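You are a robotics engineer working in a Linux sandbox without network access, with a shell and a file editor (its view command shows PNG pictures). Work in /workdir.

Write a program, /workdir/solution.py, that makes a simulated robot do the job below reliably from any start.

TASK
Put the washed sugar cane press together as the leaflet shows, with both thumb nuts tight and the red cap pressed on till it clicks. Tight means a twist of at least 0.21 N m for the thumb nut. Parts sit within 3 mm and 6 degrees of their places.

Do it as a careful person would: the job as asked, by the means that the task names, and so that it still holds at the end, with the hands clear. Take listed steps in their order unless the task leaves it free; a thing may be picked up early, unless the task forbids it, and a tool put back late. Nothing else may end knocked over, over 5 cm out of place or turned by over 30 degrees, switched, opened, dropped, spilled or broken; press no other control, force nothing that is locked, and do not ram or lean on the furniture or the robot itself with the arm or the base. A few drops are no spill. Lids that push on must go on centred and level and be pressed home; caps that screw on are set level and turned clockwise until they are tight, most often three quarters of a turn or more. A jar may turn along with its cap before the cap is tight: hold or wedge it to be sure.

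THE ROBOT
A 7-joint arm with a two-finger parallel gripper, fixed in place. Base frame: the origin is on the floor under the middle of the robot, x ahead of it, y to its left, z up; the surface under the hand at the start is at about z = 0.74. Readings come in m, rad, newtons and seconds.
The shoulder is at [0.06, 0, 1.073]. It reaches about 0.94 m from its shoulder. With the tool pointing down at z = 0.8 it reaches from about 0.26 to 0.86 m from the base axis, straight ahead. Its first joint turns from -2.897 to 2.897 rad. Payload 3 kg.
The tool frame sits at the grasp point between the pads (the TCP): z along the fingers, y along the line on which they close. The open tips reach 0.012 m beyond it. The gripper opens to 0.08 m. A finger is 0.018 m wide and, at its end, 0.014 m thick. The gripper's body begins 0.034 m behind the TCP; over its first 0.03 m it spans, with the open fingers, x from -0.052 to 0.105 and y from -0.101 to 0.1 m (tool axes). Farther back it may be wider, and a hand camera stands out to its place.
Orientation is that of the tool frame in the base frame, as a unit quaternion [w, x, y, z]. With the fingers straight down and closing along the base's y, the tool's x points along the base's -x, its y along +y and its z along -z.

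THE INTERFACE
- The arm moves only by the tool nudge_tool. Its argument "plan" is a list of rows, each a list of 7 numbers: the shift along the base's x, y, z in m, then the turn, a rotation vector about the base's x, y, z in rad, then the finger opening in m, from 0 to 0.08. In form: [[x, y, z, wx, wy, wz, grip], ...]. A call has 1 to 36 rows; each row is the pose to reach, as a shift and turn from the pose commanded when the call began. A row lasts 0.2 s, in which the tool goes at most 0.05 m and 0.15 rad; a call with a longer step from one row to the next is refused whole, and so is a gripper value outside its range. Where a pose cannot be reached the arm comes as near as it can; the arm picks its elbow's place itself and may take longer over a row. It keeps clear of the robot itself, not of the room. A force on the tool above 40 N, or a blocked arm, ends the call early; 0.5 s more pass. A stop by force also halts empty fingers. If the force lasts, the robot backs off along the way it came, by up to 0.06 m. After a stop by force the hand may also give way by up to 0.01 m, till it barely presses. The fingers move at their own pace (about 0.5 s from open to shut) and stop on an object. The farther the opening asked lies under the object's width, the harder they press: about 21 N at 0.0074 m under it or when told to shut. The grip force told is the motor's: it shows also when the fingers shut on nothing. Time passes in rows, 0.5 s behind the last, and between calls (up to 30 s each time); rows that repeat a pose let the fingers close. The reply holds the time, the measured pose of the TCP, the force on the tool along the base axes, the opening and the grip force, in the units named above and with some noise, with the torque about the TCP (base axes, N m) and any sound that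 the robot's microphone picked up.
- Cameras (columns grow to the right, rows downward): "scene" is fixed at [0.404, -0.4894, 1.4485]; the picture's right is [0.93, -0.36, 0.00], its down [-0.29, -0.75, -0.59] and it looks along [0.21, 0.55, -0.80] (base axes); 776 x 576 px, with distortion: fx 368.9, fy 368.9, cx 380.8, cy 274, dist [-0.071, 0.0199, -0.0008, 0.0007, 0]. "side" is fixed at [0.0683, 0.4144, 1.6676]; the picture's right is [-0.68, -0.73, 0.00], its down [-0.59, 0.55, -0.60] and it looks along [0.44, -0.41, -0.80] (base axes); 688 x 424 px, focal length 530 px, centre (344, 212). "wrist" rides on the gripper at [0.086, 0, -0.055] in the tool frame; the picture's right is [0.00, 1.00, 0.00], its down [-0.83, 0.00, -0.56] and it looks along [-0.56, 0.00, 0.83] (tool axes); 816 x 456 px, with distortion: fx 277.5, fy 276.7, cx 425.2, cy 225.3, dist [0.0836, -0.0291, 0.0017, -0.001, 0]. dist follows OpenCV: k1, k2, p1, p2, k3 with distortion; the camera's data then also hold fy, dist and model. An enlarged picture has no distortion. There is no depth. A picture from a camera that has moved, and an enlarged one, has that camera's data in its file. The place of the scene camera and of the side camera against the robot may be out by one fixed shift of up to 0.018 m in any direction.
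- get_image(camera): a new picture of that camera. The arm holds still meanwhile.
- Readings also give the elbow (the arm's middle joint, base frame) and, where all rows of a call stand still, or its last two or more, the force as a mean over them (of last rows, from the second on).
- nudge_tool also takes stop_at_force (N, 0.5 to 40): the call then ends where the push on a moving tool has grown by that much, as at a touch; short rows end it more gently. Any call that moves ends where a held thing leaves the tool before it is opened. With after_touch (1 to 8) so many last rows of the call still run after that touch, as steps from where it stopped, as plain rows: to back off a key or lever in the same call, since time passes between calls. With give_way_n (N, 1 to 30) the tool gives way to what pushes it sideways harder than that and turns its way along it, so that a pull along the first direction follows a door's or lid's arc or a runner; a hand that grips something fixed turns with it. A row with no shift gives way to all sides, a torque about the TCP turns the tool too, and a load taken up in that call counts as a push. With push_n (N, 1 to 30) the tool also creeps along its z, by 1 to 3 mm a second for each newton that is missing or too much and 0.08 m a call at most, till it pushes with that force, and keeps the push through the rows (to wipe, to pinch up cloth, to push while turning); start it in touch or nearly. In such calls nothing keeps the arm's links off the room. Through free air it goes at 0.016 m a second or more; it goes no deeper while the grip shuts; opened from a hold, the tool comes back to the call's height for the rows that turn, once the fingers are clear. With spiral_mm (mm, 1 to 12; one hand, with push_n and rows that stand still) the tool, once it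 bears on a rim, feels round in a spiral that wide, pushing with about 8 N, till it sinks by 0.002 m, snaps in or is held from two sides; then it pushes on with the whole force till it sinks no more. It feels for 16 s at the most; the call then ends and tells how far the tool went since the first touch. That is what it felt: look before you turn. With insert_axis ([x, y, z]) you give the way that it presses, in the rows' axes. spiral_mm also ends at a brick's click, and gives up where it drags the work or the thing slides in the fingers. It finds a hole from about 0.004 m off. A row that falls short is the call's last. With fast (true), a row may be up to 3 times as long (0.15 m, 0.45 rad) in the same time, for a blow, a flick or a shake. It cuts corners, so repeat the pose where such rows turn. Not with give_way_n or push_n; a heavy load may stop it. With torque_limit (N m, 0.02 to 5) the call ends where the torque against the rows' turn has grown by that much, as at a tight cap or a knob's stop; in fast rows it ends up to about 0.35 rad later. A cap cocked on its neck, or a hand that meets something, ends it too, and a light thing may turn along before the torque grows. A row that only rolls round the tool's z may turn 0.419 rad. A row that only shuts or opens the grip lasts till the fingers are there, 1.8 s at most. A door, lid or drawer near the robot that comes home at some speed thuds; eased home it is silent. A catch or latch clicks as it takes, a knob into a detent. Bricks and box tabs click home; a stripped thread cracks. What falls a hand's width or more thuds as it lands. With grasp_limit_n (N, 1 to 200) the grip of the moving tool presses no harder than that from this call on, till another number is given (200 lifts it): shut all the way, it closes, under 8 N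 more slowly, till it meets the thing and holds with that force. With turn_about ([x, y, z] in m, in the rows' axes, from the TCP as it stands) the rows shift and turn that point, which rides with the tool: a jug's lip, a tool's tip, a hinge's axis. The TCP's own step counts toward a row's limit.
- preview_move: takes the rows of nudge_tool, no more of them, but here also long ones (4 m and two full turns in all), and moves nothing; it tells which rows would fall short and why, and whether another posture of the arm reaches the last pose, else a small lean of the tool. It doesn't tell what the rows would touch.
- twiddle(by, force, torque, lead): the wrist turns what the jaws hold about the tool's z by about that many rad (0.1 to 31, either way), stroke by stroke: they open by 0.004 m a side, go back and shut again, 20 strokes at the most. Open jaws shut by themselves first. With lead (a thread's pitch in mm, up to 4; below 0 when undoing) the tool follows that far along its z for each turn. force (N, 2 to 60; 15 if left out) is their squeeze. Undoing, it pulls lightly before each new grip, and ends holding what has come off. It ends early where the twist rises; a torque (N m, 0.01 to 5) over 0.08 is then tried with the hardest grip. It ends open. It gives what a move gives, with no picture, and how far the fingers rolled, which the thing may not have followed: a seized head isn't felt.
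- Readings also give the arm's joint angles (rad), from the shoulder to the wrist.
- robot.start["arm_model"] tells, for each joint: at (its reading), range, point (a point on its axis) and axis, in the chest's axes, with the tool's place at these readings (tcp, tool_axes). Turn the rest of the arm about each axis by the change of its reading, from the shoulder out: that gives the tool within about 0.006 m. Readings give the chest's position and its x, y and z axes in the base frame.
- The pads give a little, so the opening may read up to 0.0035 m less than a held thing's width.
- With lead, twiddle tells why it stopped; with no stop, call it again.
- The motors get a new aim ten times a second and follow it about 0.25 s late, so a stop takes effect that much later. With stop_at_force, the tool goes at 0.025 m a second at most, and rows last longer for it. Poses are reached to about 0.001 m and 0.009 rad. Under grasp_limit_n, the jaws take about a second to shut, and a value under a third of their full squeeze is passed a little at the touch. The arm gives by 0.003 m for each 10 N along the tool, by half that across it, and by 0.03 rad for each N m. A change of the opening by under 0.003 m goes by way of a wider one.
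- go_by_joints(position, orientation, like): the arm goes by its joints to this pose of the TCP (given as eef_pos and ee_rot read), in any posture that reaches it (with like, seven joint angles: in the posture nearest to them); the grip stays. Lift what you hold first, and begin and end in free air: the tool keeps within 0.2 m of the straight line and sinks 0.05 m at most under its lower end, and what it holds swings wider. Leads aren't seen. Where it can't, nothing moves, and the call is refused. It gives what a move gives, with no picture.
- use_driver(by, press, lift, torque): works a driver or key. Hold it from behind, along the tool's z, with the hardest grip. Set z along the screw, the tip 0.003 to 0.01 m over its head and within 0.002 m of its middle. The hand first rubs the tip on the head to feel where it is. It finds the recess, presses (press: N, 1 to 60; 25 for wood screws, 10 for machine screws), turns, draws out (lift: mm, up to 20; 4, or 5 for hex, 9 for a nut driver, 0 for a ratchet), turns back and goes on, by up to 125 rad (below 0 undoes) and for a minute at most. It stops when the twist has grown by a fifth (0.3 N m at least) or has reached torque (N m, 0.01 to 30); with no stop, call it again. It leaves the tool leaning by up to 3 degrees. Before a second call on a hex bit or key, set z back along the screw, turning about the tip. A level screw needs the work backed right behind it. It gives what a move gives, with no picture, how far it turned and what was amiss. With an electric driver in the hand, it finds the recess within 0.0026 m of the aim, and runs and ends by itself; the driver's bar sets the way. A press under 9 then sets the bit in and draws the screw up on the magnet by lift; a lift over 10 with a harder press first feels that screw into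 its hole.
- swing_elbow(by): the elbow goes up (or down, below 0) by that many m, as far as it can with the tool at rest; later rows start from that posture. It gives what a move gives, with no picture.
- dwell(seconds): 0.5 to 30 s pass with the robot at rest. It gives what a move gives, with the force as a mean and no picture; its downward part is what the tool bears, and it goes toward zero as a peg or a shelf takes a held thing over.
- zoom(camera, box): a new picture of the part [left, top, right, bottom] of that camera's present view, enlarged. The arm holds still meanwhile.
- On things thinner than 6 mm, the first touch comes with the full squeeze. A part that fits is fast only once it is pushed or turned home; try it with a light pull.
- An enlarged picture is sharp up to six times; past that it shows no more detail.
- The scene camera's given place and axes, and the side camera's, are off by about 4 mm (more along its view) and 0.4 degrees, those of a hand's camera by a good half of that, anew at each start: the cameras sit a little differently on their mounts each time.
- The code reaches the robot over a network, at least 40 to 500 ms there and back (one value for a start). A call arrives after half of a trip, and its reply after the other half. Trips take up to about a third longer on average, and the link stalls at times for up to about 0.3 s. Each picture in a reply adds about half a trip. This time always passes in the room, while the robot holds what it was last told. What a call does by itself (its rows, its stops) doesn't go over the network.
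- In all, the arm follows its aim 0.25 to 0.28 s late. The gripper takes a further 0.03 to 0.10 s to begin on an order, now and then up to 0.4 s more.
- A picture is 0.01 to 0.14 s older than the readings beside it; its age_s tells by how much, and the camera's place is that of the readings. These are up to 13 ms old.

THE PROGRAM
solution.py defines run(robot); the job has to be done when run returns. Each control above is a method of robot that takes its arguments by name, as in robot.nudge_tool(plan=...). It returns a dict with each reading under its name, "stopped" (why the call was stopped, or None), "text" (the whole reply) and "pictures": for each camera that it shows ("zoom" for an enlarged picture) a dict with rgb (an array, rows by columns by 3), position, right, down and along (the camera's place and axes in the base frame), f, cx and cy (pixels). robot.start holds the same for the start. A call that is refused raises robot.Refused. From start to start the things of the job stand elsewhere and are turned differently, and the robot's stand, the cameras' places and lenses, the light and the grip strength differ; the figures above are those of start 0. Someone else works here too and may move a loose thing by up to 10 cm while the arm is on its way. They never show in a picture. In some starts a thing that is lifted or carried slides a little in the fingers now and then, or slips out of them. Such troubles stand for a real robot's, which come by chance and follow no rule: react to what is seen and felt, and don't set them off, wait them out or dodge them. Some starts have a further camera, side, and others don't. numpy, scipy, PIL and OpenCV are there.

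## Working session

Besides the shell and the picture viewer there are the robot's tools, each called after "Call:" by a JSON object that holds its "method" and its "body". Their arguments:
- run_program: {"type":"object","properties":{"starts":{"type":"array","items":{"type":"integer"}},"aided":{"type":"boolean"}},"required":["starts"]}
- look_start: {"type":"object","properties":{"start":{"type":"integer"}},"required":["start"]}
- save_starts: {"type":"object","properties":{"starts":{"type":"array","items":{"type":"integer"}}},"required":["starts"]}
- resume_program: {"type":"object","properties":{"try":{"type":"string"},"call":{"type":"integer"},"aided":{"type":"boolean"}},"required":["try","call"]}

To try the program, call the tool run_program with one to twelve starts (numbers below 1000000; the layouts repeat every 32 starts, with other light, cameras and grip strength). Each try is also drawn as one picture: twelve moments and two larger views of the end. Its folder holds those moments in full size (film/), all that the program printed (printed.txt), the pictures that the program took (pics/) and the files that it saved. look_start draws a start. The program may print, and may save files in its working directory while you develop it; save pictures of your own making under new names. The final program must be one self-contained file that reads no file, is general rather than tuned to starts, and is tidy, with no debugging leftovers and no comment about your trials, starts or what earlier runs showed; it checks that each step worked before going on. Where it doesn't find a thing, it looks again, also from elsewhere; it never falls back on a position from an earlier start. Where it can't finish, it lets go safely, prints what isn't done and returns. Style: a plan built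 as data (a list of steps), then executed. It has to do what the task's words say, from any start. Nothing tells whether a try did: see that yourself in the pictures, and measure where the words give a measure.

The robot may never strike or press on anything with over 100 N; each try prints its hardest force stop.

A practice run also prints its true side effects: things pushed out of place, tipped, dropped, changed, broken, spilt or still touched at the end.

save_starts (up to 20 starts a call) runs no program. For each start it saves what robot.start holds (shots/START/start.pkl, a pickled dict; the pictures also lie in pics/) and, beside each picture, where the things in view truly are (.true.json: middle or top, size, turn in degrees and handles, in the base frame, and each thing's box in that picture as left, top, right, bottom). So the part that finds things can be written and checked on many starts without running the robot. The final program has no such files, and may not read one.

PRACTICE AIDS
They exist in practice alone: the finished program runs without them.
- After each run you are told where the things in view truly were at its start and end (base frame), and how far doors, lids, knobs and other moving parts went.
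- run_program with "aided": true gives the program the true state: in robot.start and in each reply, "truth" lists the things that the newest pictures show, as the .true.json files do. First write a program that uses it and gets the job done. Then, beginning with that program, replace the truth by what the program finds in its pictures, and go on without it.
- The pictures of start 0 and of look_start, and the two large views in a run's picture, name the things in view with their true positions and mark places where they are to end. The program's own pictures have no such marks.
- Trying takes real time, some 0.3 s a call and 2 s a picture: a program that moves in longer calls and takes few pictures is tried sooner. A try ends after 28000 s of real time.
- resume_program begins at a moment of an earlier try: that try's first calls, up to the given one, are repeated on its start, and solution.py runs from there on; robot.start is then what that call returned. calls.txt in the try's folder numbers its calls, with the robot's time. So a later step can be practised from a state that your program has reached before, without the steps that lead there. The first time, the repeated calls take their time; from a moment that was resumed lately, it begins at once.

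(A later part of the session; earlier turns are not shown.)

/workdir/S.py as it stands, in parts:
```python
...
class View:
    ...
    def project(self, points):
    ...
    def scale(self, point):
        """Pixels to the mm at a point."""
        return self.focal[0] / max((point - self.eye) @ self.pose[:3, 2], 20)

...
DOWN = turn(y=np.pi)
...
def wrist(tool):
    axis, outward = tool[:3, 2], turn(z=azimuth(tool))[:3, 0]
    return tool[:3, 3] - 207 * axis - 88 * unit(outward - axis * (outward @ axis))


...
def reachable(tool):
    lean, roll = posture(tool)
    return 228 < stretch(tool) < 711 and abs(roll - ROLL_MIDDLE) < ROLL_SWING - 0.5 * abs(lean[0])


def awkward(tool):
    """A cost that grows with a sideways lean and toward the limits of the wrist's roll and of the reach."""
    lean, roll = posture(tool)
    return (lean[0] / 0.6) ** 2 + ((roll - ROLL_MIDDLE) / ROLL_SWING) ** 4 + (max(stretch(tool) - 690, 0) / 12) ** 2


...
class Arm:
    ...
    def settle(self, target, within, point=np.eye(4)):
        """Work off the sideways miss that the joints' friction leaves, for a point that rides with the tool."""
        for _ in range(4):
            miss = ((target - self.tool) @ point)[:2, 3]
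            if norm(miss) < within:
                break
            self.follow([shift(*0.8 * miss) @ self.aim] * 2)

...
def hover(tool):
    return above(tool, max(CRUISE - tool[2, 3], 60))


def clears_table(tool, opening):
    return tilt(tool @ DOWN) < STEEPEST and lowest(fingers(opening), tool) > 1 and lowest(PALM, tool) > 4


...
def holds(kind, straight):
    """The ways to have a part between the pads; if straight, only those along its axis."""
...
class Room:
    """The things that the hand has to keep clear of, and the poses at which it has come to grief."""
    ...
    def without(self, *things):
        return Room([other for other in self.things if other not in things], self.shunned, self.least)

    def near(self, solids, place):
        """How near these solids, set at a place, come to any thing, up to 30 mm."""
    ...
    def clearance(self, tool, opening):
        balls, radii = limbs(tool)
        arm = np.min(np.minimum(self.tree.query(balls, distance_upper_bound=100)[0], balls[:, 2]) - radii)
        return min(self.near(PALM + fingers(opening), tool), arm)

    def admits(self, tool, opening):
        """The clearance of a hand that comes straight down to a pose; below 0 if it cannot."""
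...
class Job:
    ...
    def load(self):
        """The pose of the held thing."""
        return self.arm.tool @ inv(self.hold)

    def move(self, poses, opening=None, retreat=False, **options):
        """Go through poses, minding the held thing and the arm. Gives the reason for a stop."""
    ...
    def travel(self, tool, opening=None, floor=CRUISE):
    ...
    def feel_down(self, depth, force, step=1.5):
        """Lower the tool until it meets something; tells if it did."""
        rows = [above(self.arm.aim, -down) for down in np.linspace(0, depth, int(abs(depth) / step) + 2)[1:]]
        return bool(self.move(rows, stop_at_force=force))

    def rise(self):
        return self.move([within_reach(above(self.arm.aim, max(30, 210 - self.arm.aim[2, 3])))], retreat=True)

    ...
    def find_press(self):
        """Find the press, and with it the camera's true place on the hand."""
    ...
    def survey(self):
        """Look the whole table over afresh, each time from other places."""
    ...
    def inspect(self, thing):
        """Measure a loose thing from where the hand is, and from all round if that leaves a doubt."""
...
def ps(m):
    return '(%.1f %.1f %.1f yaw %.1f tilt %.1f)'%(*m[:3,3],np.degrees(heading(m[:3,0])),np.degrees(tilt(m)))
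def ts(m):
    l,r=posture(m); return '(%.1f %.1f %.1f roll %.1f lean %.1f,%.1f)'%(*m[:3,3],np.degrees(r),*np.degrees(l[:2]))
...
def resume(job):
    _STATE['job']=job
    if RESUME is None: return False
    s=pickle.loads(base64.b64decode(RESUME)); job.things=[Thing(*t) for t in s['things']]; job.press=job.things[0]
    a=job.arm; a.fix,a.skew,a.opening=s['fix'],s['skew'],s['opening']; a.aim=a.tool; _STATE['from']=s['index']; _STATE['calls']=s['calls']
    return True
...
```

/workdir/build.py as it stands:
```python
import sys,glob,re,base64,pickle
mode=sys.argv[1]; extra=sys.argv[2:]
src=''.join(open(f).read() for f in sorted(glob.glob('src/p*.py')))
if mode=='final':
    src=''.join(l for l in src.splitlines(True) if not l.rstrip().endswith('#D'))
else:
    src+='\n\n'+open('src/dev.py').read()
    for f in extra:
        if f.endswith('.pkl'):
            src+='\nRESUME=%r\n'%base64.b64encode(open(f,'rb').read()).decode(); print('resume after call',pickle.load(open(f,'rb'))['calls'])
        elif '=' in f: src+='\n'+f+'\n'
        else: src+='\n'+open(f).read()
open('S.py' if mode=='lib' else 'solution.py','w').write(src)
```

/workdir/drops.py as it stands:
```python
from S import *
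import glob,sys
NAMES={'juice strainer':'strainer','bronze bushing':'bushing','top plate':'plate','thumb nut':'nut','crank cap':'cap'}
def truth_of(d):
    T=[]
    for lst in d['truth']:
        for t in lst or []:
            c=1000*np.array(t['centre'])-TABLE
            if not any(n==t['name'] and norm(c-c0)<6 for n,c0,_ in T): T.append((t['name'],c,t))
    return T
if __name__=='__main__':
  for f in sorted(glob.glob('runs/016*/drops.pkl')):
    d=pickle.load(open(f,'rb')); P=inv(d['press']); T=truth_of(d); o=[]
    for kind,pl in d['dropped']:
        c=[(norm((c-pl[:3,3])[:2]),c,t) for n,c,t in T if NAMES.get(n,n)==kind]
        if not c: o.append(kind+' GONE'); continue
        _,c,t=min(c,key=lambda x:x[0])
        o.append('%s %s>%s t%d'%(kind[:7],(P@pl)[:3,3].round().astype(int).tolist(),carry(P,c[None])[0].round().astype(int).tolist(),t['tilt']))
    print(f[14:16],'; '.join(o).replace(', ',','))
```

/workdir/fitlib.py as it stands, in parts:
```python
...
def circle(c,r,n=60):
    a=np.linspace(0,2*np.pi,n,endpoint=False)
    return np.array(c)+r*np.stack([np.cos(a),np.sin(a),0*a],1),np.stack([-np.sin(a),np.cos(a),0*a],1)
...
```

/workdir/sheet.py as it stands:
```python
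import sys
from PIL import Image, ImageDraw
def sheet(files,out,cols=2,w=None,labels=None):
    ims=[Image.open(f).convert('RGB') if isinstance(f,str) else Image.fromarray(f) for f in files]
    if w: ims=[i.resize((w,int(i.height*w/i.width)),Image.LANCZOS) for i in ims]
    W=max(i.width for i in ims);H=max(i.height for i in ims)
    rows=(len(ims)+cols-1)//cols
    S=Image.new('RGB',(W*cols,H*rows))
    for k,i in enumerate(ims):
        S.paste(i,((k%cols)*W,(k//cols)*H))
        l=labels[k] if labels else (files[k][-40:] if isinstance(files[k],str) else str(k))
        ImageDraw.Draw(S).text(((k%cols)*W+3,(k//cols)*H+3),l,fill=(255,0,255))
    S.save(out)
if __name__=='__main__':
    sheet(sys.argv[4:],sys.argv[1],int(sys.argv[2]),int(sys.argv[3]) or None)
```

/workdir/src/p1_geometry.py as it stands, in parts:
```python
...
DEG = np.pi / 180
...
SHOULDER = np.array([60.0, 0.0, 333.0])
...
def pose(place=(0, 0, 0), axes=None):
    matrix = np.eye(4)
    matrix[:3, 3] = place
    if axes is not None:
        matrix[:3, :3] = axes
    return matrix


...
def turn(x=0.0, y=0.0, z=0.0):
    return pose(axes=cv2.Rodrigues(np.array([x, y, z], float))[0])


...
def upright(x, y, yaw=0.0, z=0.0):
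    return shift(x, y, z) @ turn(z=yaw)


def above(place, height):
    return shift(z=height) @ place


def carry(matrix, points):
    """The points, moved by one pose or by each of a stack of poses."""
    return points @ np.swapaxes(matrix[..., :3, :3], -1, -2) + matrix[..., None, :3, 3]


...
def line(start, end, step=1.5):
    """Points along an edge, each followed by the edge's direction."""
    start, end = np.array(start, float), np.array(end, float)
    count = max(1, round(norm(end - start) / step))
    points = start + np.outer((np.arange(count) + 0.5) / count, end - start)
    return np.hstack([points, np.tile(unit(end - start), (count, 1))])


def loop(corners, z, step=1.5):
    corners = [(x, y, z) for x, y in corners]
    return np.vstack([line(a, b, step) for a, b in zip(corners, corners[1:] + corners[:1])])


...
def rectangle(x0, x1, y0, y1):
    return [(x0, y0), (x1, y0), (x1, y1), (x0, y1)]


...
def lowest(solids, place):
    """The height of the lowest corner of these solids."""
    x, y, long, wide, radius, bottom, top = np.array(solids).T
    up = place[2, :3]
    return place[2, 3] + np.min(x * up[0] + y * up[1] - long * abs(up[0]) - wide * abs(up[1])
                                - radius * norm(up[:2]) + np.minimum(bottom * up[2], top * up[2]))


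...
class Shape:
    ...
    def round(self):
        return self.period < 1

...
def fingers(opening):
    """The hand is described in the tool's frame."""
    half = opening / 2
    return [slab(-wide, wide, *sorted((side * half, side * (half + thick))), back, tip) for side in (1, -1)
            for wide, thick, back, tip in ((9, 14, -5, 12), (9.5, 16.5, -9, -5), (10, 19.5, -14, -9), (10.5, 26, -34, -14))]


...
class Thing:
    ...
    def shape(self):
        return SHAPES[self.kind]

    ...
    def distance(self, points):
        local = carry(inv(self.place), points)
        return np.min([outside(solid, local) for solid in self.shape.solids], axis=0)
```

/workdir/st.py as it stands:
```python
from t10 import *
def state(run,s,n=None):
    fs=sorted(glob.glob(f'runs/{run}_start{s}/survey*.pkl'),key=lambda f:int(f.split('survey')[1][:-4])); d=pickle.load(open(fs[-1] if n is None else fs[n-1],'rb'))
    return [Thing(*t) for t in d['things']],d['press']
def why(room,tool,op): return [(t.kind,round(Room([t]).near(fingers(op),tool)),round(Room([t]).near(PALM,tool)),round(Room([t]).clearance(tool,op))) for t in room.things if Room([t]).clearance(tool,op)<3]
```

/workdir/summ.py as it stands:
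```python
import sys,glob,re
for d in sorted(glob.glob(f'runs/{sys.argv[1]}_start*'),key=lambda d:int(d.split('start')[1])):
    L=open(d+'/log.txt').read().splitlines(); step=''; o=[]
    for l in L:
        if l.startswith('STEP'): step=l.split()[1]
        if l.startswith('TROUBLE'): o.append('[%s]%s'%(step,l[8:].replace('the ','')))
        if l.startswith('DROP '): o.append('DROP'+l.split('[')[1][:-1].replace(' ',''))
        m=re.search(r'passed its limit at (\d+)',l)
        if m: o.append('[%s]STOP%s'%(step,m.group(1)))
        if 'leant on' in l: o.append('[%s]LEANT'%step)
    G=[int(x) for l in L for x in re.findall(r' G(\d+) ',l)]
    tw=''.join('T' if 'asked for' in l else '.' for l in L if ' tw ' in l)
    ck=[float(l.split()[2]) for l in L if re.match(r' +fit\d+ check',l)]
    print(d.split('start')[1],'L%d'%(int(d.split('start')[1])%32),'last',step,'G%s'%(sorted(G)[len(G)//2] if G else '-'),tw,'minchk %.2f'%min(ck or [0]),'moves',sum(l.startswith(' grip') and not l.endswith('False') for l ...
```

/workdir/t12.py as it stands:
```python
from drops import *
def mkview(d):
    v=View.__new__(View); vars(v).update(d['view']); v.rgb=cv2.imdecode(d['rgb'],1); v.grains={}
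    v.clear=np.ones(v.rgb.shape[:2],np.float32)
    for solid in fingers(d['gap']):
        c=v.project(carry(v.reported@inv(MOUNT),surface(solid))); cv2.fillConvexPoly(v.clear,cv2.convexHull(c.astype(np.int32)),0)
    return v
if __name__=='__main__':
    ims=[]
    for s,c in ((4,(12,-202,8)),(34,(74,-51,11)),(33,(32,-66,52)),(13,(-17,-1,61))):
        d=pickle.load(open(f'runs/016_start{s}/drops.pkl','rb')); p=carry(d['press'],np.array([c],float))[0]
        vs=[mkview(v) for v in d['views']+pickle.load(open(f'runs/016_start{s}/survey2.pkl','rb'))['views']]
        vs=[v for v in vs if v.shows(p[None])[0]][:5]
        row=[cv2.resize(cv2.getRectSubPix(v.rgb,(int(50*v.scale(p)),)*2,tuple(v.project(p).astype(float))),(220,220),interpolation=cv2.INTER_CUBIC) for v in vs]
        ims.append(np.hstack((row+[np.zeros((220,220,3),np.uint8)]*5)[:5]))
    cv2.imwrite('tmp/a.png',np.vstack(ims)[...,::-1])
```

```bash
cd /workdir; sed -i 's/open(d+.\/printed.txt.).read().strip().splitlines()\[-1\]\[:60\]/(open(d+"\/printed.txt").read().strip().splitlines() or [""])[-1][:60]/' summ.py; python3 summ.py 019 | cut -c1-330; du -sh runs/019_start16 runs/019_start16/pics
```

```text
16 L16 last 14 G25 ...T..T minchk 0.82 moves 1 |  | The press is put together.
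17 L17 last 3 G22  minchk 0.94 moves 2 | [0]fingers did not close on strainer; [1]bushing slipped out of fingers; [2]bushing slipped out of fingers | bushing: the bushing slipped out of the fingers
18 L18 last 9 G42 ....T minchk 0.80 moves 3 |  | 
19 L19 last 14 G24 ...T..T minchk 0.81 moves 0 |  | 
20 L20 last 13 G44 ..T..T minchk 0.79 moves 1 | [4]STOP40 | 
21 L21 last 9 G22 ..T minchk 0.81 moves 2 | [1]fingers did not close on bushing; [9]nut slipped out of fingers | nut: the nut slipped out of the fingers
22 L22 last 9 G35 ..T. minchk 0.81 moves 2 | [6]long roller met something over its seat | long roller: the long roller met something over its seat
23 L23 last 5 G39  minchk 0.76 moves 1 | [4]short roller slipped out of fingers; [5]short roller slipped out of fingers | short roller: the short roller slipped out of the fingers
24 L24 last 9 G29 ..T minchk 0.75 moves 3 | [9]STOP40; [9]hand met something over nut; [9]STOP55; [9]hand met something over nut; [9]hand finds no way to grip nut | nut: the hand finds no way to grip the nut
25 L25 last 9 G25 ..T minchk 0.81 moves 3 | [1]bushing slipped out of fingers | bushing: the bushing slipped out of the fingers
26 L26 last 9 G42 ..T minchk 0.81 moves 1 | [9]STOP40; [9]hand met something over nut; [9]hand finds no way to grip nut; [9]hand finds no way to grip nut | nut: the hand finds no way to grip the nut
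27 L27 last 3 G28  minchk 0.97 moves 0 | [2]bushing slipped out of fingers; [3]hand finds no way to grip bushing; [3]hand finds no way to grip bushing; [3]hand finds no way to grip bushing | bushing: the hand finds no way to grip the bushing
45M	runs/019_start16
```

```bash
cd /workdir && awk '/^STEP 9/,/^STEP 10/' runs/019_start24/log.txt | grep -v skew | grep -v "w80\." | cut -c1-220 | head -40; echo; awk '/^STEP 9/,/^STEP 10/' runs/019_start26/log.txt | grep -v skew | grep -v "w80\." | cut -c1-220 | head -30
```

```text
STEP 9 nut (0.0, -88.0) after call 197 real 745
 grip nut (619.2 264.2 19.4 roll 109.6 lean 23.5,8.4) [-0.0, -2.54, 19.44] 33 12.33 (628.9 204.6 0.0 yaw 70.0 tilt 0.0)
   #198 t602 nu 24 (618.5 264.1 146.0 roll 109.4 lean 23.6,8.2) w32.8 F-0,1,-0.3 T0.00,0.02,0.01 q0.1,0.3,-2.2 
  fit30 inspect 0.87 d [0.08, -0.11, 0.0] rot [0.0, 0.0, 0.0] (617.5 265.9 0.0 yaw 44.9 tilt 0.0)
   rivals nut 0.87
 grip nut (619.3 264.1 19.4 roll 109.6 lean 23.5,8.4) [-0.0, -2.54, 19.44] 33 12.36 (628.9 204.6 0.0 yaw 70.0 tilt 0.0)
   #200 t608 nu 5 (619.6 263.9 71.1 roll 109.6 lean 24.0,8.3) w32.8 F-1,-1,3.5 T0.18,0.09,0.04 q0.1,0.3,-2.2 stopped in row 5: the force on the tool passed its limit at 40 N (the readings are from after the stop)
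TROUBLE the hand met something over the nut
   #203 t610 nu 3 (618.4 263.9 210.9 roll 109.5 lean 23.8,8.3) w32.8 F1,1,0.6 T-0.02,-0.01,0.01 q0.1,0.3,-2.1 
  found carton 1102,296; leaflet 716,493 L; holder 360,614; crank 451,282; gear 804,-40; gear 644,110; gear 705,221; cap 760,38; nut 616,265
 grip nut (618.0 263.3 19.4 roll 89.7 lean 25.0,-0.1) [-0.87, -2.38, 19.44] 33 16.02 (558.2 162.3 0.0 yaw 50.0 tilt 0.0)
   #221 t660 nu 15 (619.3 262.4 145.3 roll 89.9 lean 24.8,0.4) w33.4 F0,0,-0.1 T0.01,-0.02,0.03 q-0.2,0.6,-1.8 
  fit31 inspect 0.84 d [0.36, 0.15, 0.0] rot [0.0, 0.0, 0.0] (617.3 265.7 0.0 yaw 44.9 tilt 0.0)
   rivals nut 0.84
 grip nut (618.4 263.4 19.4 roll 89.7 lean 25.0,-0.1) [-0.87, -2.38, 19.44] 33 15.58 (558.2 162.3 0.0 yaw 50.0 tilt 0.0)
   #223 t665 nu 5 (619.8 263.2 57.0 roll 90.0 lean 25.3,0.3) w33.4 F1,-2,4.4 T0.07,0.16,0.05 q-0.2,0.6,-1.8 stopped in row 5: the force on the tool passed its limit at 55 N (the readings are from after the stop)
TROUBLE the hand met something over the nut
   #226 t667 nu 4 (622.5 266.0 222.4 roll 90.1 lean 25.3,-0.9) w33.4 F1,0,-0.4 T0.03,0.02,0.01 q-0.3,0.7,-1.8 
   #227 t668 sw by=0.2 (623.0 265.8 222.2 roll 90.2 lean 25.4,-0.8) w33.4 F-1,0,-0.2 T0.01,-0.03,-0.02 q-0.2,0.6,-1.8 out of reach, approached as far as the arm can: row 1
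  found carton 1102,296; leaflet 708,490 L; holder 360,614; crank 451,281; gear 804,-40; gear 644,110; gear 706,222; cap 760,38; nut 616,265
TROUBLE the hand finds no way to grip the nut

STEP 9 nut (0.0, -88.0) after call 185 real 719
 grip nut (600.6 316.3 19.4 roll 95.1 lean 24.9,2.2) [-0.44, -2.5, 19.44] 46 10.64 (678.7 299.2 0.0 yaw -0.0 tilt 0.0)
   #186 t632 nu 14 (600.6 315.2 145.5 roll 94.9 lean 25.1,2.5) w45.3 F-1,0,-0.1 T-0.01,-0.02,0.00 q0.1,0.4,-2.0 
  fit28 inspect 0.85 d [0.78, 1.4, 0.0] rot [0.0, 0.0, -0.0] (599.9 319.8 0.0 yaw 45.4 tilt 0.0)
   rivals nut 0.85
 grip nut (601.4 317.7 19.4 roll 95.0 lean 24.9,2.2) [-0.44, -2.5, 19.44] 46 12.04 (678.7 299.2 0.0 yaw -0.0 tilt 0.0)
   #188 t640 nu 5 (602.5 317.3 70.5 roll 94.9 lean 25.4,2.4) w45.3 F-1,-1,4.9 T0.18,0.06,0.05 q0.1,0.4,-2.0 stopped in row 5: the force on the tool passed its limit at 40 N (the readings are from after the stop)
TROUBLE the hand met something over the nut
   #191 t643 nu 3 (600.9 317.3 207.9 roll 94.7 lean 25.2,2.5) w45.3 F0,0,0.3 T-0.02,0.01,0.00 q0.1,0.4,-1.9 
   #192 t648 nu 20 (665.4 84.9 317.1 roll 62.4 lean -14.3,7.5) w79.5 F-0,1,-0.6 T0.01,0.01,0.00 q0.1,0.1,-0.9 
   #194 t652 nu 14 (480.5 267.4 317.1 roll 38.0 lean -9.6,12.7) w79.5 F1,0,-0.4 T0.02,0.01,-0.03 q0.3,0.3,-0.5 
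   #196 t657 nu 14 (294.9 450.5 316.2 roll 8.0 lean -2.0,15.8) w79.5 F0,0,-0.4 T0.01,-0.02,-0.01 q0.6,0.5,-0.1 
   #198 t658 sw by=0.2 (294.9 450.5 316.2 roll 8.0 lean -2.0,15.8) w79.5 F1,-0,0.6 T-0.01,-0.01,-0.02 q0.6,0.5,-0.1 out of reach, approached as far as the arm can: row 1
   #199 t662 nu 14 (109.7 632.0 316.3 roll -15.1 lean 4.5,15.5) w79.5 F-0,-0,-0.2 T0.01,-0.02,0.01 q1.0,0.7,0.4 
   #201 t664 sw by=0.2 (109.8 632.1 316.4 roll -15.1 lean 4.5,15.5) w79.5 F-0,-1,0.4 T-0.02,0.02,0.00 q1.1,0.5,0.3 out of reach, approached as far as the arm can: row 1
   #202 t667 nu 10 (227.8 700.0 304.7 roll -6.2 lean 0.4,0.3) w79.5 F0,0,-0.5 T-0.01,-0.02,-0.03 q1.0,0.4,0.2 
   #204 t671 nu 13 (426.8 557.6 313.7 roll 13.6 lean -1.7,7.6) w79.5 F-0,-0,0.5 T-0.01,-0.03,-0.05 q0.7,0.3,-0.1 
   #206 t676 nu 13 (627.1 417.5 317.5 roll 33.9 lean -8.7,13.5) w79.5 F-0,-0,-0.7 T-0.01,-0.01,0.00 q0.6,0.2,-0.5 
   #208 t680 nu 15 (783.4 152.2 303.8 roll 58.5 lean 0.1,0.0) w79.5 F0,0,0.0 T0.03,-0.01,-0.01 q0.1,0.2,-1.0 
  found carton 1067,336; leaflet 649,572 L; holder 324,651; crank 258,399; gear 817,88; gear 630,229; gear 569,488; cap 520,154; nut 599,318
TROUBLE the hand finds no way to grip the nut
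   #212 t700 nu 1 (783.3 152.0 333.3 roll 58.5 lean 0.1,0.2) w79.5 F-0,0,0.0 T0.01,-0.02,-0.06 q0.1,0.2,-1.0 
   #213 t704 nu 15 (735.2 16.1 316.5 roll 19.2 lean -4.9,15.2) w79.5 F0,-0,0.6 T0.03,0.01,-0.01 q0.1,-0.0,-0.3 
   #215 t708 nu 14 (548.6 198.1 316.9 roll -1.9 lean 0.8,16.3) w79.5 F0,-1,-0.7 T0.01,0.00,0.03 q0.3,0.1,0.0 
   #217 t713 nu 14 (363.9 381.1 315.6 roll -31.2 lean 8.7,13.5) w79.5 F0,0,-0.4 T0.00,-0.03,-0.02 q0.5,0.3,0.4 
   #219 t717 nu 14 (180.1 563.2 316.8 roll -57.4 lean 13.5,8.6) w79.5 F-0,0,-0.3 T-0.02,0.00,-0.02 q0.8,0.5,0.9 
   #221 t719 sw by=0.2 (180.1 563.2 316.8 roll -57.4 lean 13.5,8.6) w79.5 F0,-0,-0.7 T0.04,-0.01,0.01 q0.8,0.5,0.9 out of reach, approached as far as the arm can: row 1
   #222 t722 nu 11 (286.1 698.5 313.5 roll -51.5 lean 6.3,4.8) w79.5 F1,0,0.1 T0.00,0.05,0.00 q1.0,0.4,1.0 
   #224 t726 nu 14 (512.9 530.7 316.7 roll -29.3 lean 7.9,13.9) w79.5 F-0,-1,0.8 T-0.02,0.03,0.03 q0.6,0.4,0.6 
   #226 t730 nu 13 (655.5 332.7 313.4 roll -8.6 lean 1.7,8.1) w79.5 F-0,-0,-0.1 T0.02,0.01,-0.01 q0.3,0.3,0.2 
```

```bash
cd /workdir && python3 sheet.py tmp/s.png 2 760 runs/019_start24/trouble1_scene.jpg runs/019_start24/trouble1_wrist.jpg runs/019_start26/trouble1_scene.jpg runs/019_start26/trouble1_wrist.jpg
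```

```text
(no output)
```

View /workdir/tmp/s.png

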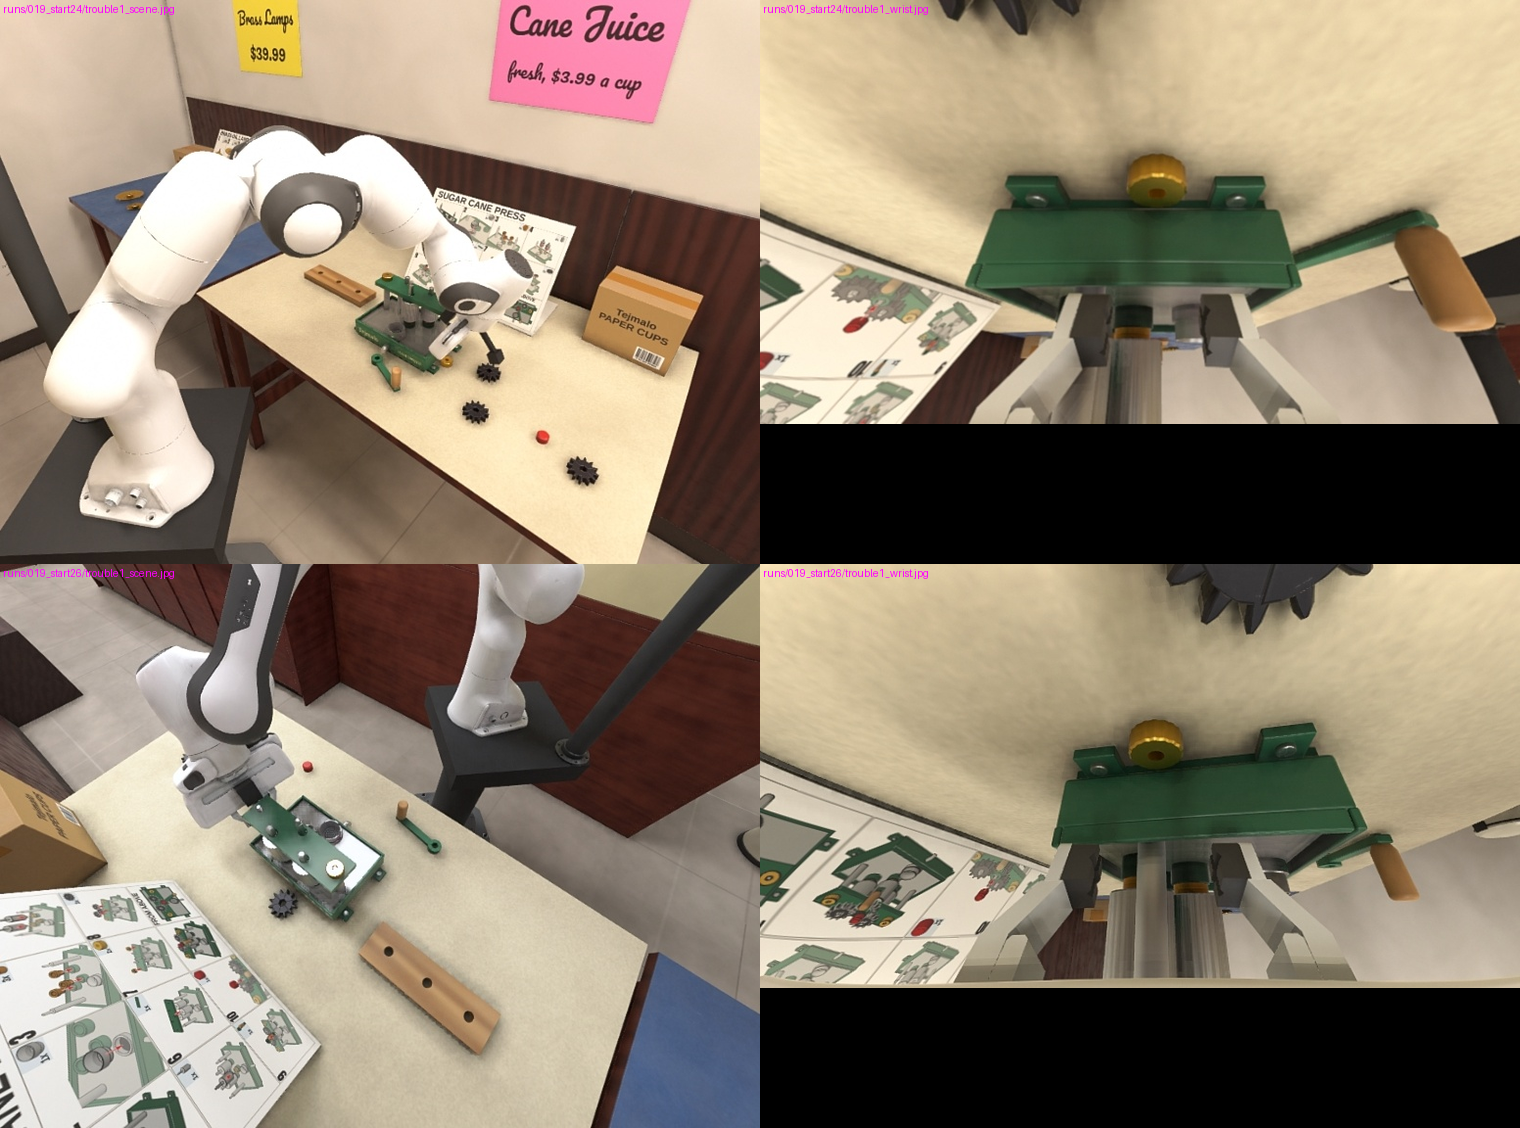

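```bash
cd /workdir && grep -E "STEP|TROUBLE|hunt|found|grip " runs/019_start27/log.txt | sed -n '/STEP 2/,$p' | cut -c1-240; echo; awk '/^STEP 4/,/^STEP 5/' runs/019_start20/log.txt | grep -v skew | cut -c1-170 | tail -14; echo; awk '/^STEP 6/,/TROUBLE/' runs/019_start22/log.txt | grep -v skew | cut -c1-170 | tail -9; grep -A3 TROUBLE runs/019_start22/log.txt | cut -c1-150; grep -A8 TROUBLE runs/019_start22/log.txt | grep fit;  python3 sheet.py tmp/s.png 2 760 runs/019_start27/trouble2_scene.jpg runs/019_start27/hunt1.jpg
```

```text
STEP 2 bushing (16.3, 36.0) after call 66 real 392
 grip bushing (596.6 158.5 27.5 roll 48.5 lean 0.0,-0.0) [0.0, 0.0, 27.5] 46 1.02 False
 grip bushing (597.0 158.8 27.5 roll 48.5 lean 0.0,-0.0) [0.0, 0.0, 27.5] 46 1.02 False
TROUBLE the bushing slipped out of the fingers
  hunt1 bushing 0.78 (351.2 346.9 0.5 yaw 45.1 tilt 2.4) bushing 0.78 (351.1 346.9 0.5 yaw 45.3 tilt 2.5)
  hunt2 nut 0.82 (397.2 285.3 0.8 yaw 43.4 tilt 8.2) nut 0.81 (397.2 285.3 0.7 yaw 45.8 tilt 8.1)
  hunt3 bushing 0.78 (351.2 346.9 0.5 yaw 45.1 tilt 2.4) bushing 0.78 (351.1 346.9 0.5 yaw 45.3 tilt 2.5)
  hunt4 nut 0.70 (351.4 346.8 11.6 yaw 45.5 tilt 3.7) nut 0.70 (351.4 346.8 11.6 yaw 44.5 tilt 3.7)
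  hunt5 bushing 0.23 (352.5 345.8 36.1 yaw 45.0 tilt 177.3) bushing 0.19 (355.5 345.7 35.1 yaw -161.5 tilt 166.0)
  hunt6 nut 0.04 (353.1 345.6 31.3 yaw 45.1 tilt 172.5) nut 0.02 (347.4 352.3 36.1 yaw 42.8 tilt 155.7)
  found nut 397,284; bushing 351,346; carton 961,368; leaflet 510,597 L; holder 229,723; plate 224,344; crank 134,588; gear 472,171; gear 782,296; gear 553,374; cap 519,298; bushing 535,262; short r 257,492; short r 124,717 L; long ro 221,8
  hunt7 bushing 0.80 (535.4 262.1 0.5 yaw 45.0 tilt 0.8) bushing 0.80 (535.4 262.1 0.5 yaw 45.0 tilt 0.7)
  hunt8 nut 0.53 (536.3 262.8 11.3 yaw 44.3 tilt 6.0) nut 0.53 (536.4 262.9 11.3 yaw 45.1 tilt 6.5)
 grip bushing (535.5 262.2 27.5 roll 86.2 lean -0.0,0.0) [0.0, 0.0, 27.5] 46 1.09 False
STEP 3 bushing (16.3, -36.0) after call 122 real 622
  hunt9 bushing 0.82 (351.9 345.8 0.4 yaw 45.0 tilt 0.5) bushing 0.82 (351.9 345.8 0.4 yaw 44.9 tilt 0.5)
  hunt10 nut 0.54 (352.5 346.8 11.2 yaw 44.4 tilt 6.2) nut 0.54 (352.3 346.5 11.2 yaw 44.3 tilt 3.8)
TROUBLE the hand finds no way to grip the bushing
  found bushing 351,345; carton 960,368; leaflet 509,596 L; holder 228,722; plate 224,344; crank 134,588; gear 472,170; gear 781,296; gear 553,374; cap 518,298; nut 397,283; nut 517,46; short r 257,492; short r 124,717 L; long ro 221,804 L
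TROUBLE the hand finds no way to grip the bushing
  found bushing 351,345; carton 961,368; leaflet 510,597 L; holder 228,722; plate 224,344; crank 134,588; gear 472,170; gear 782,296; gear 553,374; cap 518,298; nut 397,283; nut 518,47; short r 221,805 L; short r 256,492; long ro 124,717 L
TROUBLE the hand finds no way to grip the bushing

   #105 t219 nu 2 (130.3 409.5 122.4 roll 44.7 lean 0.3,-0.2) w29.0 F1,-0,-1.1 T-0.01,0.00,-0.01 q0.5,0.8,-0.7 
   #106 t221 nu 6 stop_=6 (130.2 410.4 99.4 roll 44.7 lean 0.3,-0.2) w29.0 F-1,0,-0.3 T-0.02,0.00,0.01 q0.6,0.8,-0.6 
   #107 t222 nu 3 (130.6 410.2 100.2 roll 44.7 lean 0.3,-0.2) w10.6 G44 F-1,0,2.6 T0.01,0.02,0.02 q0.6,0.8,-0.6 stopped in row 1: the force on the tool passed its limit a
   #108 t226 nu 18 (502.6 382.1 183.0 roll 74.2 lean 0.4,-0.1) w10.7 G44 F-0,-0,-4.5 T0.01,-0.01,0.01 q0.2,0.5,-1.1 
   twins 0.86
  fit14 hold 0.86 d [0.28, 0.02, -0.25] rot [0.0, -0.2, 0.0] 
   #110 t228 nu 2 (502.8 382.6 175.1 roll 74.2 lean 0.4,-0.1) w10.7 G44 F-1,0,-4.0 T0.01,0.01,0.02 q0.2,0.5,-1.1 
   #111 t229 nu 2 stop_=10 (502.8 382.7 166.2 roll 74.2 lean 0.4,-0.1) w10.7 G44 F-0,0,-4.5 T0.00,0.01,-0.02 q0.2,0.5,-1.1 
   #112 t234 nu 16 stop_=8 (502.8 383.0 146.3 roll 74.1 lean 0.4,-0.1) w10.7 G44 F-1,-0,-1.9 T-0.03,0.01,0.00 q0.3,0.5,-1.1 stopped in row 16: force
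 height 46.35 46
   #113 t235 nu 2 (502.8 383.1 146.3 roll 74.1 lean 0.4,-0.1) w19.9 F0,1,-0.7 T0.00,-0.01,0.00 q0.3,0.5,-1.1 
   #114 t236 nu 3 (502.8 382.9 181.9 roll 74.2 lean 0.4,-0.1) w19.9 F1,1,-0.2 T-0.04,0.00,0.00 q0.2,0.5,-1.1 
  fit15 check 0.80 d [0.23, -0.03, 0.52] rot [0.2, -0.1, -0.0] 
STEP 5 short roller (16.3, -36.0) after call 115 real 336

   #142 t321 nu 2 (34.2 761.0 141.1 roll 42.5 lean -0.5,0.2) w28.6 F-0,0,0.2 T-0.02,0.02,0.00 q1.5,0.2,-0.7 
   #143 t324 nu 10 stop_=6 (34.4 761.3 101.5 roll 43.0 lean -0.4,0.2) w28.6 F-0,-0,0.5 T-0.02,0.03,-0.01 q1.5,0.2,-0.7 
   #144 t325 nu 3 (33.9 761.4 101.9 roll 43.0 lean -0.2,0.2) w10.9 G35 F-1,-0,0.7 T-0.02,0.11,-0.01 q1.5,0.2,-0.7 
   #145 t330 nu 18 (329.0 512.7 227.2 roll 72.1 lean -0.5,0.2) w10.5 G35 F1,-1,-4.4 T-0.02,0.04,0.01 q1.0,0.1,-1.2 
   twins 0.48
  fit22 hold 0.48 d [-12.88, -0.48, 7.49] rot [0.3, -9.0, 0.0] 
   #147 t332 nu 3 (326.6 516.0 225.4 roll 72.0 lean -9.1,2.6) w10.5 G35 F-0,-2,7.9 T0.00,0.01,0.00 q1.1,0.1,-1.1 
   #148 t333 nu 10 stop_=10 (326.3 516.1 223.4 roll 72.1 lean -9.1,3.1) w10.5 G35 F-0,0,-4.5 T0.00,-0.02,0.01 q1.1,0.1,-1.1 stopped in row 3: force
TROUBLE the long roller met something over its seat
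TROUBLE the long roller met something over its seat
   skew [0.22, 0.53, 1.02]
   #151 t335 nu 1 (325.2 515.1 255.0 roll 72.0 lean -9.0,3.1) w10.5 G35 F0,0,-4.9 T0.00,0.02,0.00 q1.1,0.1,-1.1 
   #152 t340 nu 18 (264.6 363.5 156.0 roll -0.6 lean 0.5,9.3) w10.5 G34 F0,-1,-5.0 T-0.02,0.01,0.03 q1.0,0.0,0.0 
  fit23 hold 0.79 d [-7.95, 0.46, 9.04] rot [-0.4, -0.1, -0.0] 
```

View /workdir/tmp/s.png

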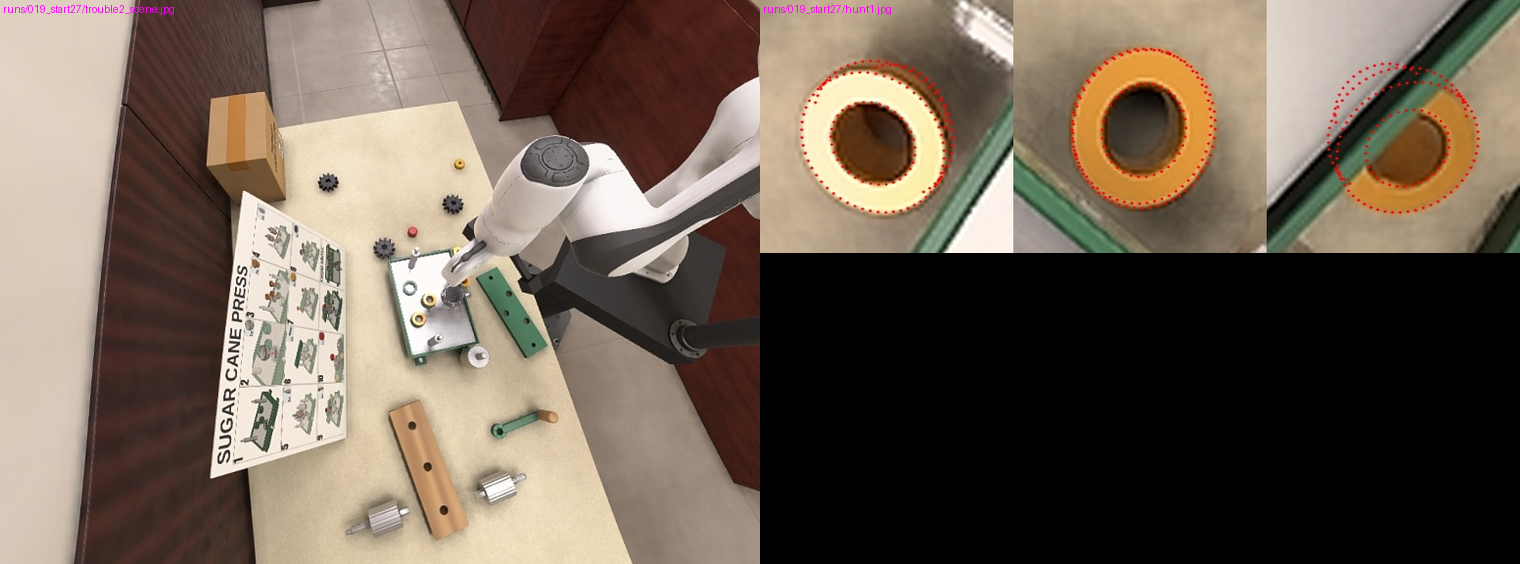

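```bash
cd /workdir && export OMP_NUM_THREADS=1 OPENBLAS_NUM_THREADS=1; cat > a.py <<'E'
from st import *
th,press=state('019',27,1)
for t in th: print(t.kind,ps(inv(press)@t.place))
th,press=state('019',27)
b=[t for t in th if t.kind=='bushing' and not t.fixed][0]
room=Room(th); others=room.without(b); best=[]
for h in holds('bushing',False):
    tool=b.place@h.tool
    if clears_table(tool,h.width+5) and reachable(tool) and abs(tool[2,1])<0.45:
        best.append((round(others.clearance(tool,h.width+5),1),round(others.admits(tool,h.width+5),1),ts(tool),why(others,tool,h.width+5)))
best.sort(reverse=True); print(len(best)); [print(b) for b in best[:6]]
E
python3 a.py; python3 sheet.py tmp/s.png 2 760 runs/019_start22/fit022.jpg runs/019_start22/fit023.jpg
```

```text
press (0.0 -0.0 0.0 yaw -0.0 tilt 0.0)
carton (330.4 -449.8 0.0 yaw -2.8 tilt 0.0)
leaflet (177.8 29.3 -0.0 yaw -8.4 tilt 60.0)
holder (62.3 318.5 0.0 yaw 8.7 tilt 0.0)
plate (-208.4 53.6 0.0 yaw -165.0 tilt 0.0)
crank (-99.6 290.4 0.0 yaw -175.3 tilt 0.0)
gear (-155.4 -244.1 0.0 yaw -12.5 tilt 0.0)
gear (152.1 -374.1 0.0 yaw -9.7 tilt 0.0)
gear (46.1 -157.4 0.0 yaw 12.9 tilt 0.0)
cap (-32.2 -186.5 0.0 yaw -0.0 tilt 0.0)
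bushing (-117.3 -35.1 0.0 yaw -0.0 tilt 0.0)
bushing (-76.3 -340.7 0.0 yaw -0.0 tilt 0.0)
bushing (148.2 -283.0 0.0 yaw -0.0 tilt 0.0)
nut (-210.8 -355.7 0.0 yaw -0.0 tilt 0.0)
nut (-129.0 -112.2 0.0 yaw -0.0 tilt 0.0)
strainer (-92.9 -449.9 0.0 yaw -0.0 tilt 0.0)
short roller (-80.5 135.7 0.0 yaw -0.0 tilt 0.0)
short roller (-15.3 388.5 22.3 yaw -173.2 tilt 90.0)
long roller (115.1 382.0 22.3 yaw 6.4 tilt 90.0)
2747
(np.float64(-0.7), np.float64(-0.7), '(350.6 343.1 25.5 roll 195.3 lean 5.3,-19.3)', [('press', -1, 12, -1)])
(np.float64(-0.7), np.float64(-0.7), '(350.6 343.1 25.5 roll 15.3 lean 5.3,-19.3)', [('press', -1, 12, -1)])
(np.float64(-0.7), np.float64(-0.7), '(350.3 342.4 25.2 roll 195.3 lean 6.6,-24.1)', [('press', -1, 12, -1)])
(np.float64(-0.7), np.float64(-0.7), '(350.3 342.4 25.2 roll 15.3 lean 6.6,-24.1)', [('press', -1, 12, -1)])
(np.float64(-0.7), np.float64(-0.7), '(350.0 341.8 24.8 roll 195.3 lean 7.9,-28.9)', [('press', -1, 13, -1)])
(np.float64(-0.7), np.float64(-0.7), '(350.0 341.8 24.8 roll 15.3 lean 7.9,-28.9)', [('press', -1, 13, -1)])
```

View /workdir/tmp/s.png

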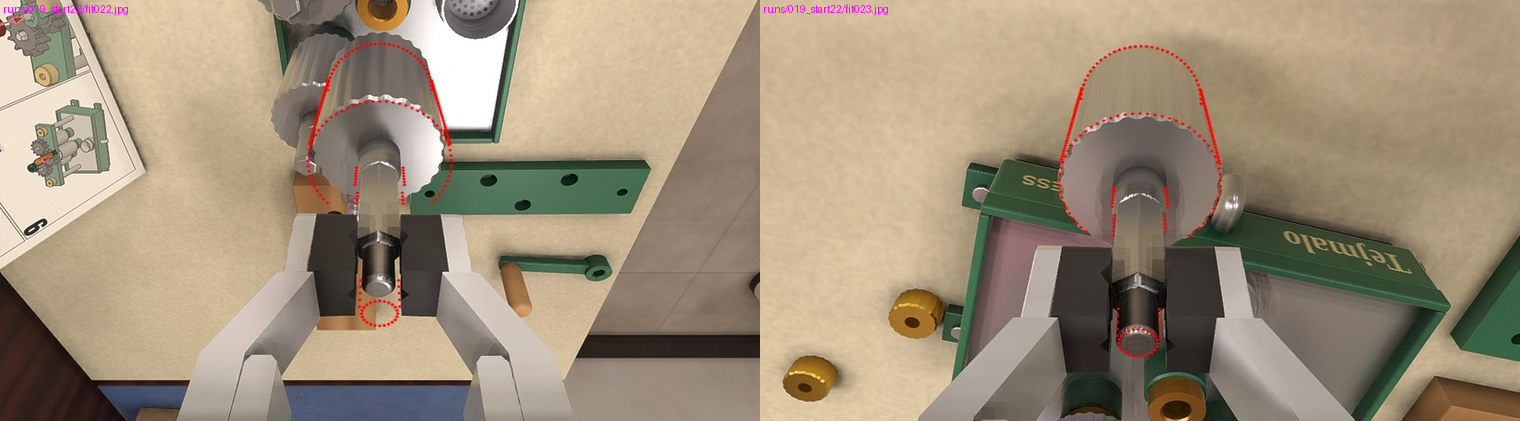

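```bash
cd /workdir && export OMP_NUM_THREADS=1 OPENBLAS_NUM_THREADS=1; cat > a.py <<'E'
from t12 import *
ims=[]
for f in ('runs/019_start27/hunt9.pkl','runs/019_start27/hunt1.pkl'):
  d=pickle.load(open(f,'rb')); P=d['frame']
  for v in map(mkview,d['views']):
    c=carry(P,np.array([[-112,-14,22.]]))[0]; size=500; k=size/(90*v.scale(c)); p0=v.project(c)
    im=cv2.warpAffine(cv2.cvtColor(v.rgb,cv2.COLOR_RGB2BGR),np.array([[k,0,size/2-k*p0[0]],[0,k,size/2-k*p0[1]]]),(size,size),flags=cv2.INTER_CUBIC)
    E=np.vstack([loop(rectangle(-124,-99,-6,6),z,2) for z in (38,)]+[line((-99.5,-60,z),(-99.5,30,z),3) for z in (0,47)])
    for p in (v.project(carry(P,E[:,:3]))-p0)*k+size/2: cv2.circle(im,(int(p[0]*16),int(p[1]*16)),18,(0,0,255),-1,cv2.LINE_AA,4)
    ims.append(im); print((inv(P)@v.pose)[:3,3].round())
cv2.imwrite('tmp/s.png',np.vstack([np.hstack(ims[:3]),np.hstack(ims[3:])]))
E
python3 a.py
```

```text
[-113. -105.  204.]
[-191.  -42.  204.]
[-152.   34.  204.]
[-101.   93.  344.]
[-122.  -80.  345.]
[  50. -100.  345.]
```

View /workdir/tmp/s.png

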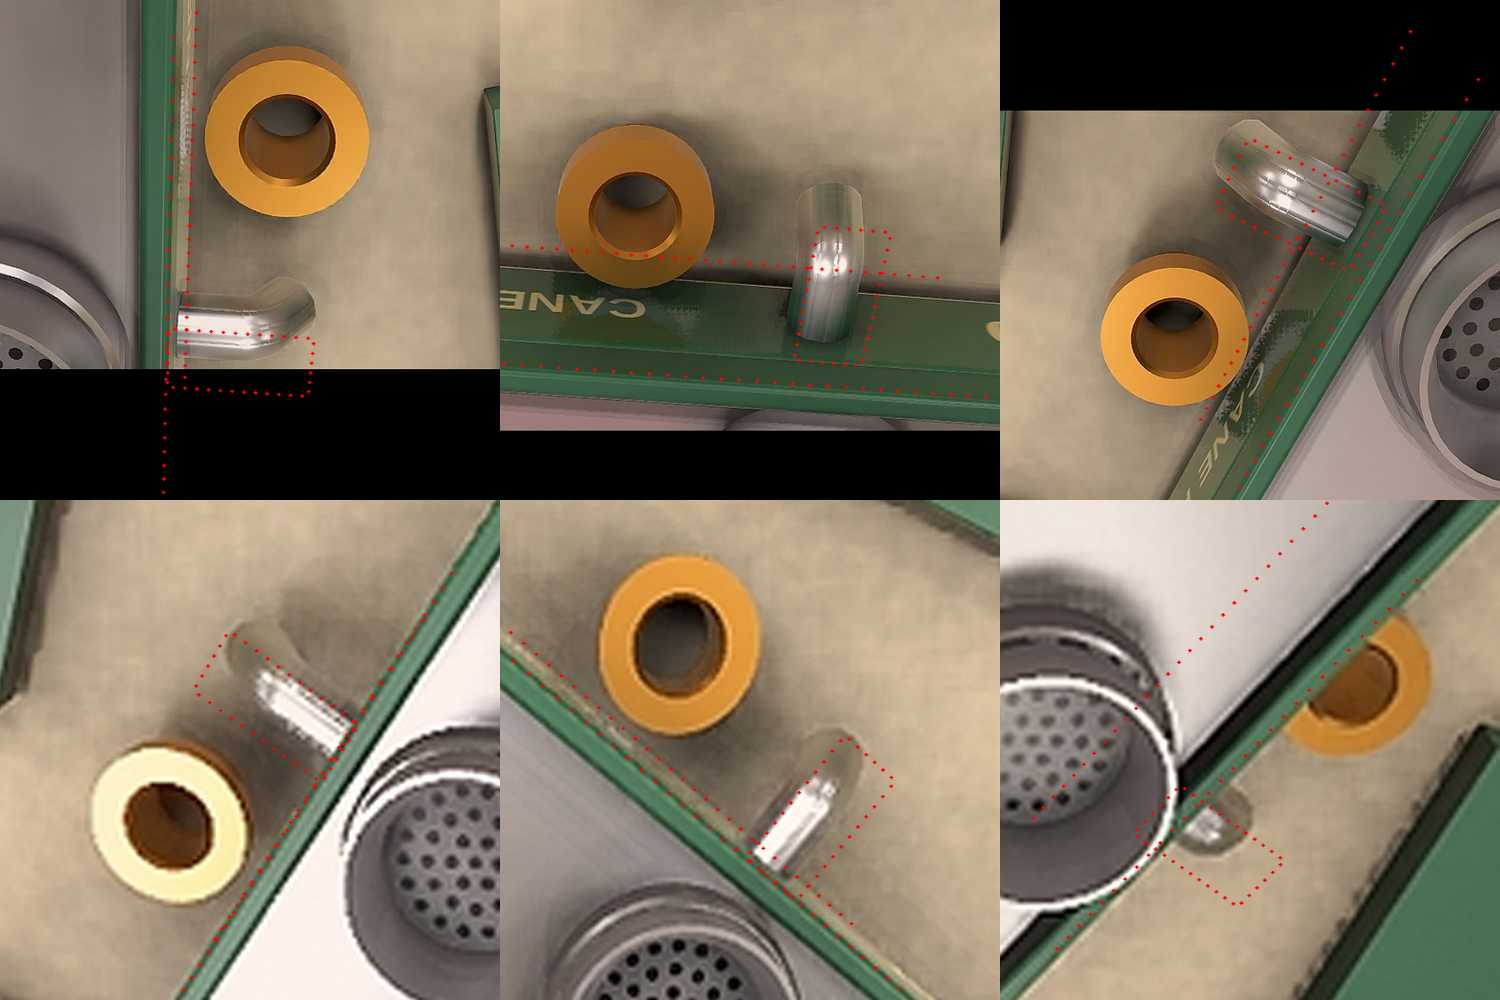

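```bash
cd /workdir && cat > scen_drag.py <<'E'
def run(robot):
    job=Job(robot); resume(job); job.find_press(); job.survey(); arm=job.arm
    n=0
    for kind in ('bushing','nut','cap','gear','strainer','bushing','nut','cap'):
      try:
        cands=[t for t in job.things if t.kind==kind and not getattr(t,'used',0) and 330<norm((t.place[:3,3]-SHOULDER)[:2])<720]
        if not cands: continue
        th=min(cands,key=lambda t:job.press.distance(t.cloud).min()); th.used=1; n+=1
        others=job.room.without(th); best=None
        for ang,side,lean in product(range(0,360,30),(0,90,180,270),(0,10,-10,20,-20)):
            way=turn(z=ang*DEG)[:3,0]
            tool=upright(*th.place[:2,3],(ang+side)*DEG)@turn(y=lean*DEG)@DOWN; tool=above(tool,th.shape.height-lowest(fingers(0),tool))
            if not reachable(tool): continue
            c=min(min(others.admits(pose(f*way)@tool,0),10) for f in (0,35)); c2=min(others.near(th.shape.solids,pose(f*way)@th.place) for f in (10,25,40))
            k=min(c,6)+min(c2,8)-awkward(tool)-abs(lean)/10
            if best is None or k>best[0]: best=k,inv(th.place)@tool,way,lean,side,c,c2
        _,g,way,lean,side,c,c2=best
        job.travel(hover(th.place@g),80); job.inspect(th); p0=th.place.copy(); tool=th.place@g
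        job.move([above(tool,25)]*4,0); arm.settle(tool,0.8); job.feel_down(35,3,step=2)
        push=(4,9)[n%2]; start=arm.tool
        job.move([pose(s*35*way)@arm.aim for s in [0,0,*np.linspace(0,1,12)]],push_n=push)
        F=arm.reply['ft_force']; went=(arm.tool-start)[:3,3]
        job.move([above(arm.aim,5),above(arm.aim,30)]); th.place=pose(went*(1,1,0))@th.place
        job.travel(hover(th.place@g),80)
        r=robot.get_image(camera='wrist'); tr=min(r['truth'],key=lambda t:norm(1000*np.array(t.get('middle',t.get('top')))[:2]-th.place[:2,3]))
        print(kind,'push',push,'lean',lean,'side',side,'clear %.1f %.1f'%(c,c2),'z %.1f'%lowest(fingers(0),start),'F',F,'went',went.round(1),'part',(1000*np.array(tr.get('middle',tr.get('top')))[:2]-p0[:2,3]).round(1),{k:v for k,v in tr.items() if k in('name','tilt','middle')})
        th.place[:2,3]=1000*np.array(tr.get('middle',tr.get('top')))[:2]
      except Trouble as e: print(kind,e); job.rise()
E
python3 - <<'E'
import pickle,json,glob
print(json.load(open(glob.glob('/workdir/shots/1/**/*wrist.true.json',recursive=True)[0]))[:1] if True else '')
E
python3 build.py dev scen_drag.py
```

```text
Traceback (most recent call last):
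  File "<stdin>", line 2, in <module>
KeyError: slice(None, 1, None)
```

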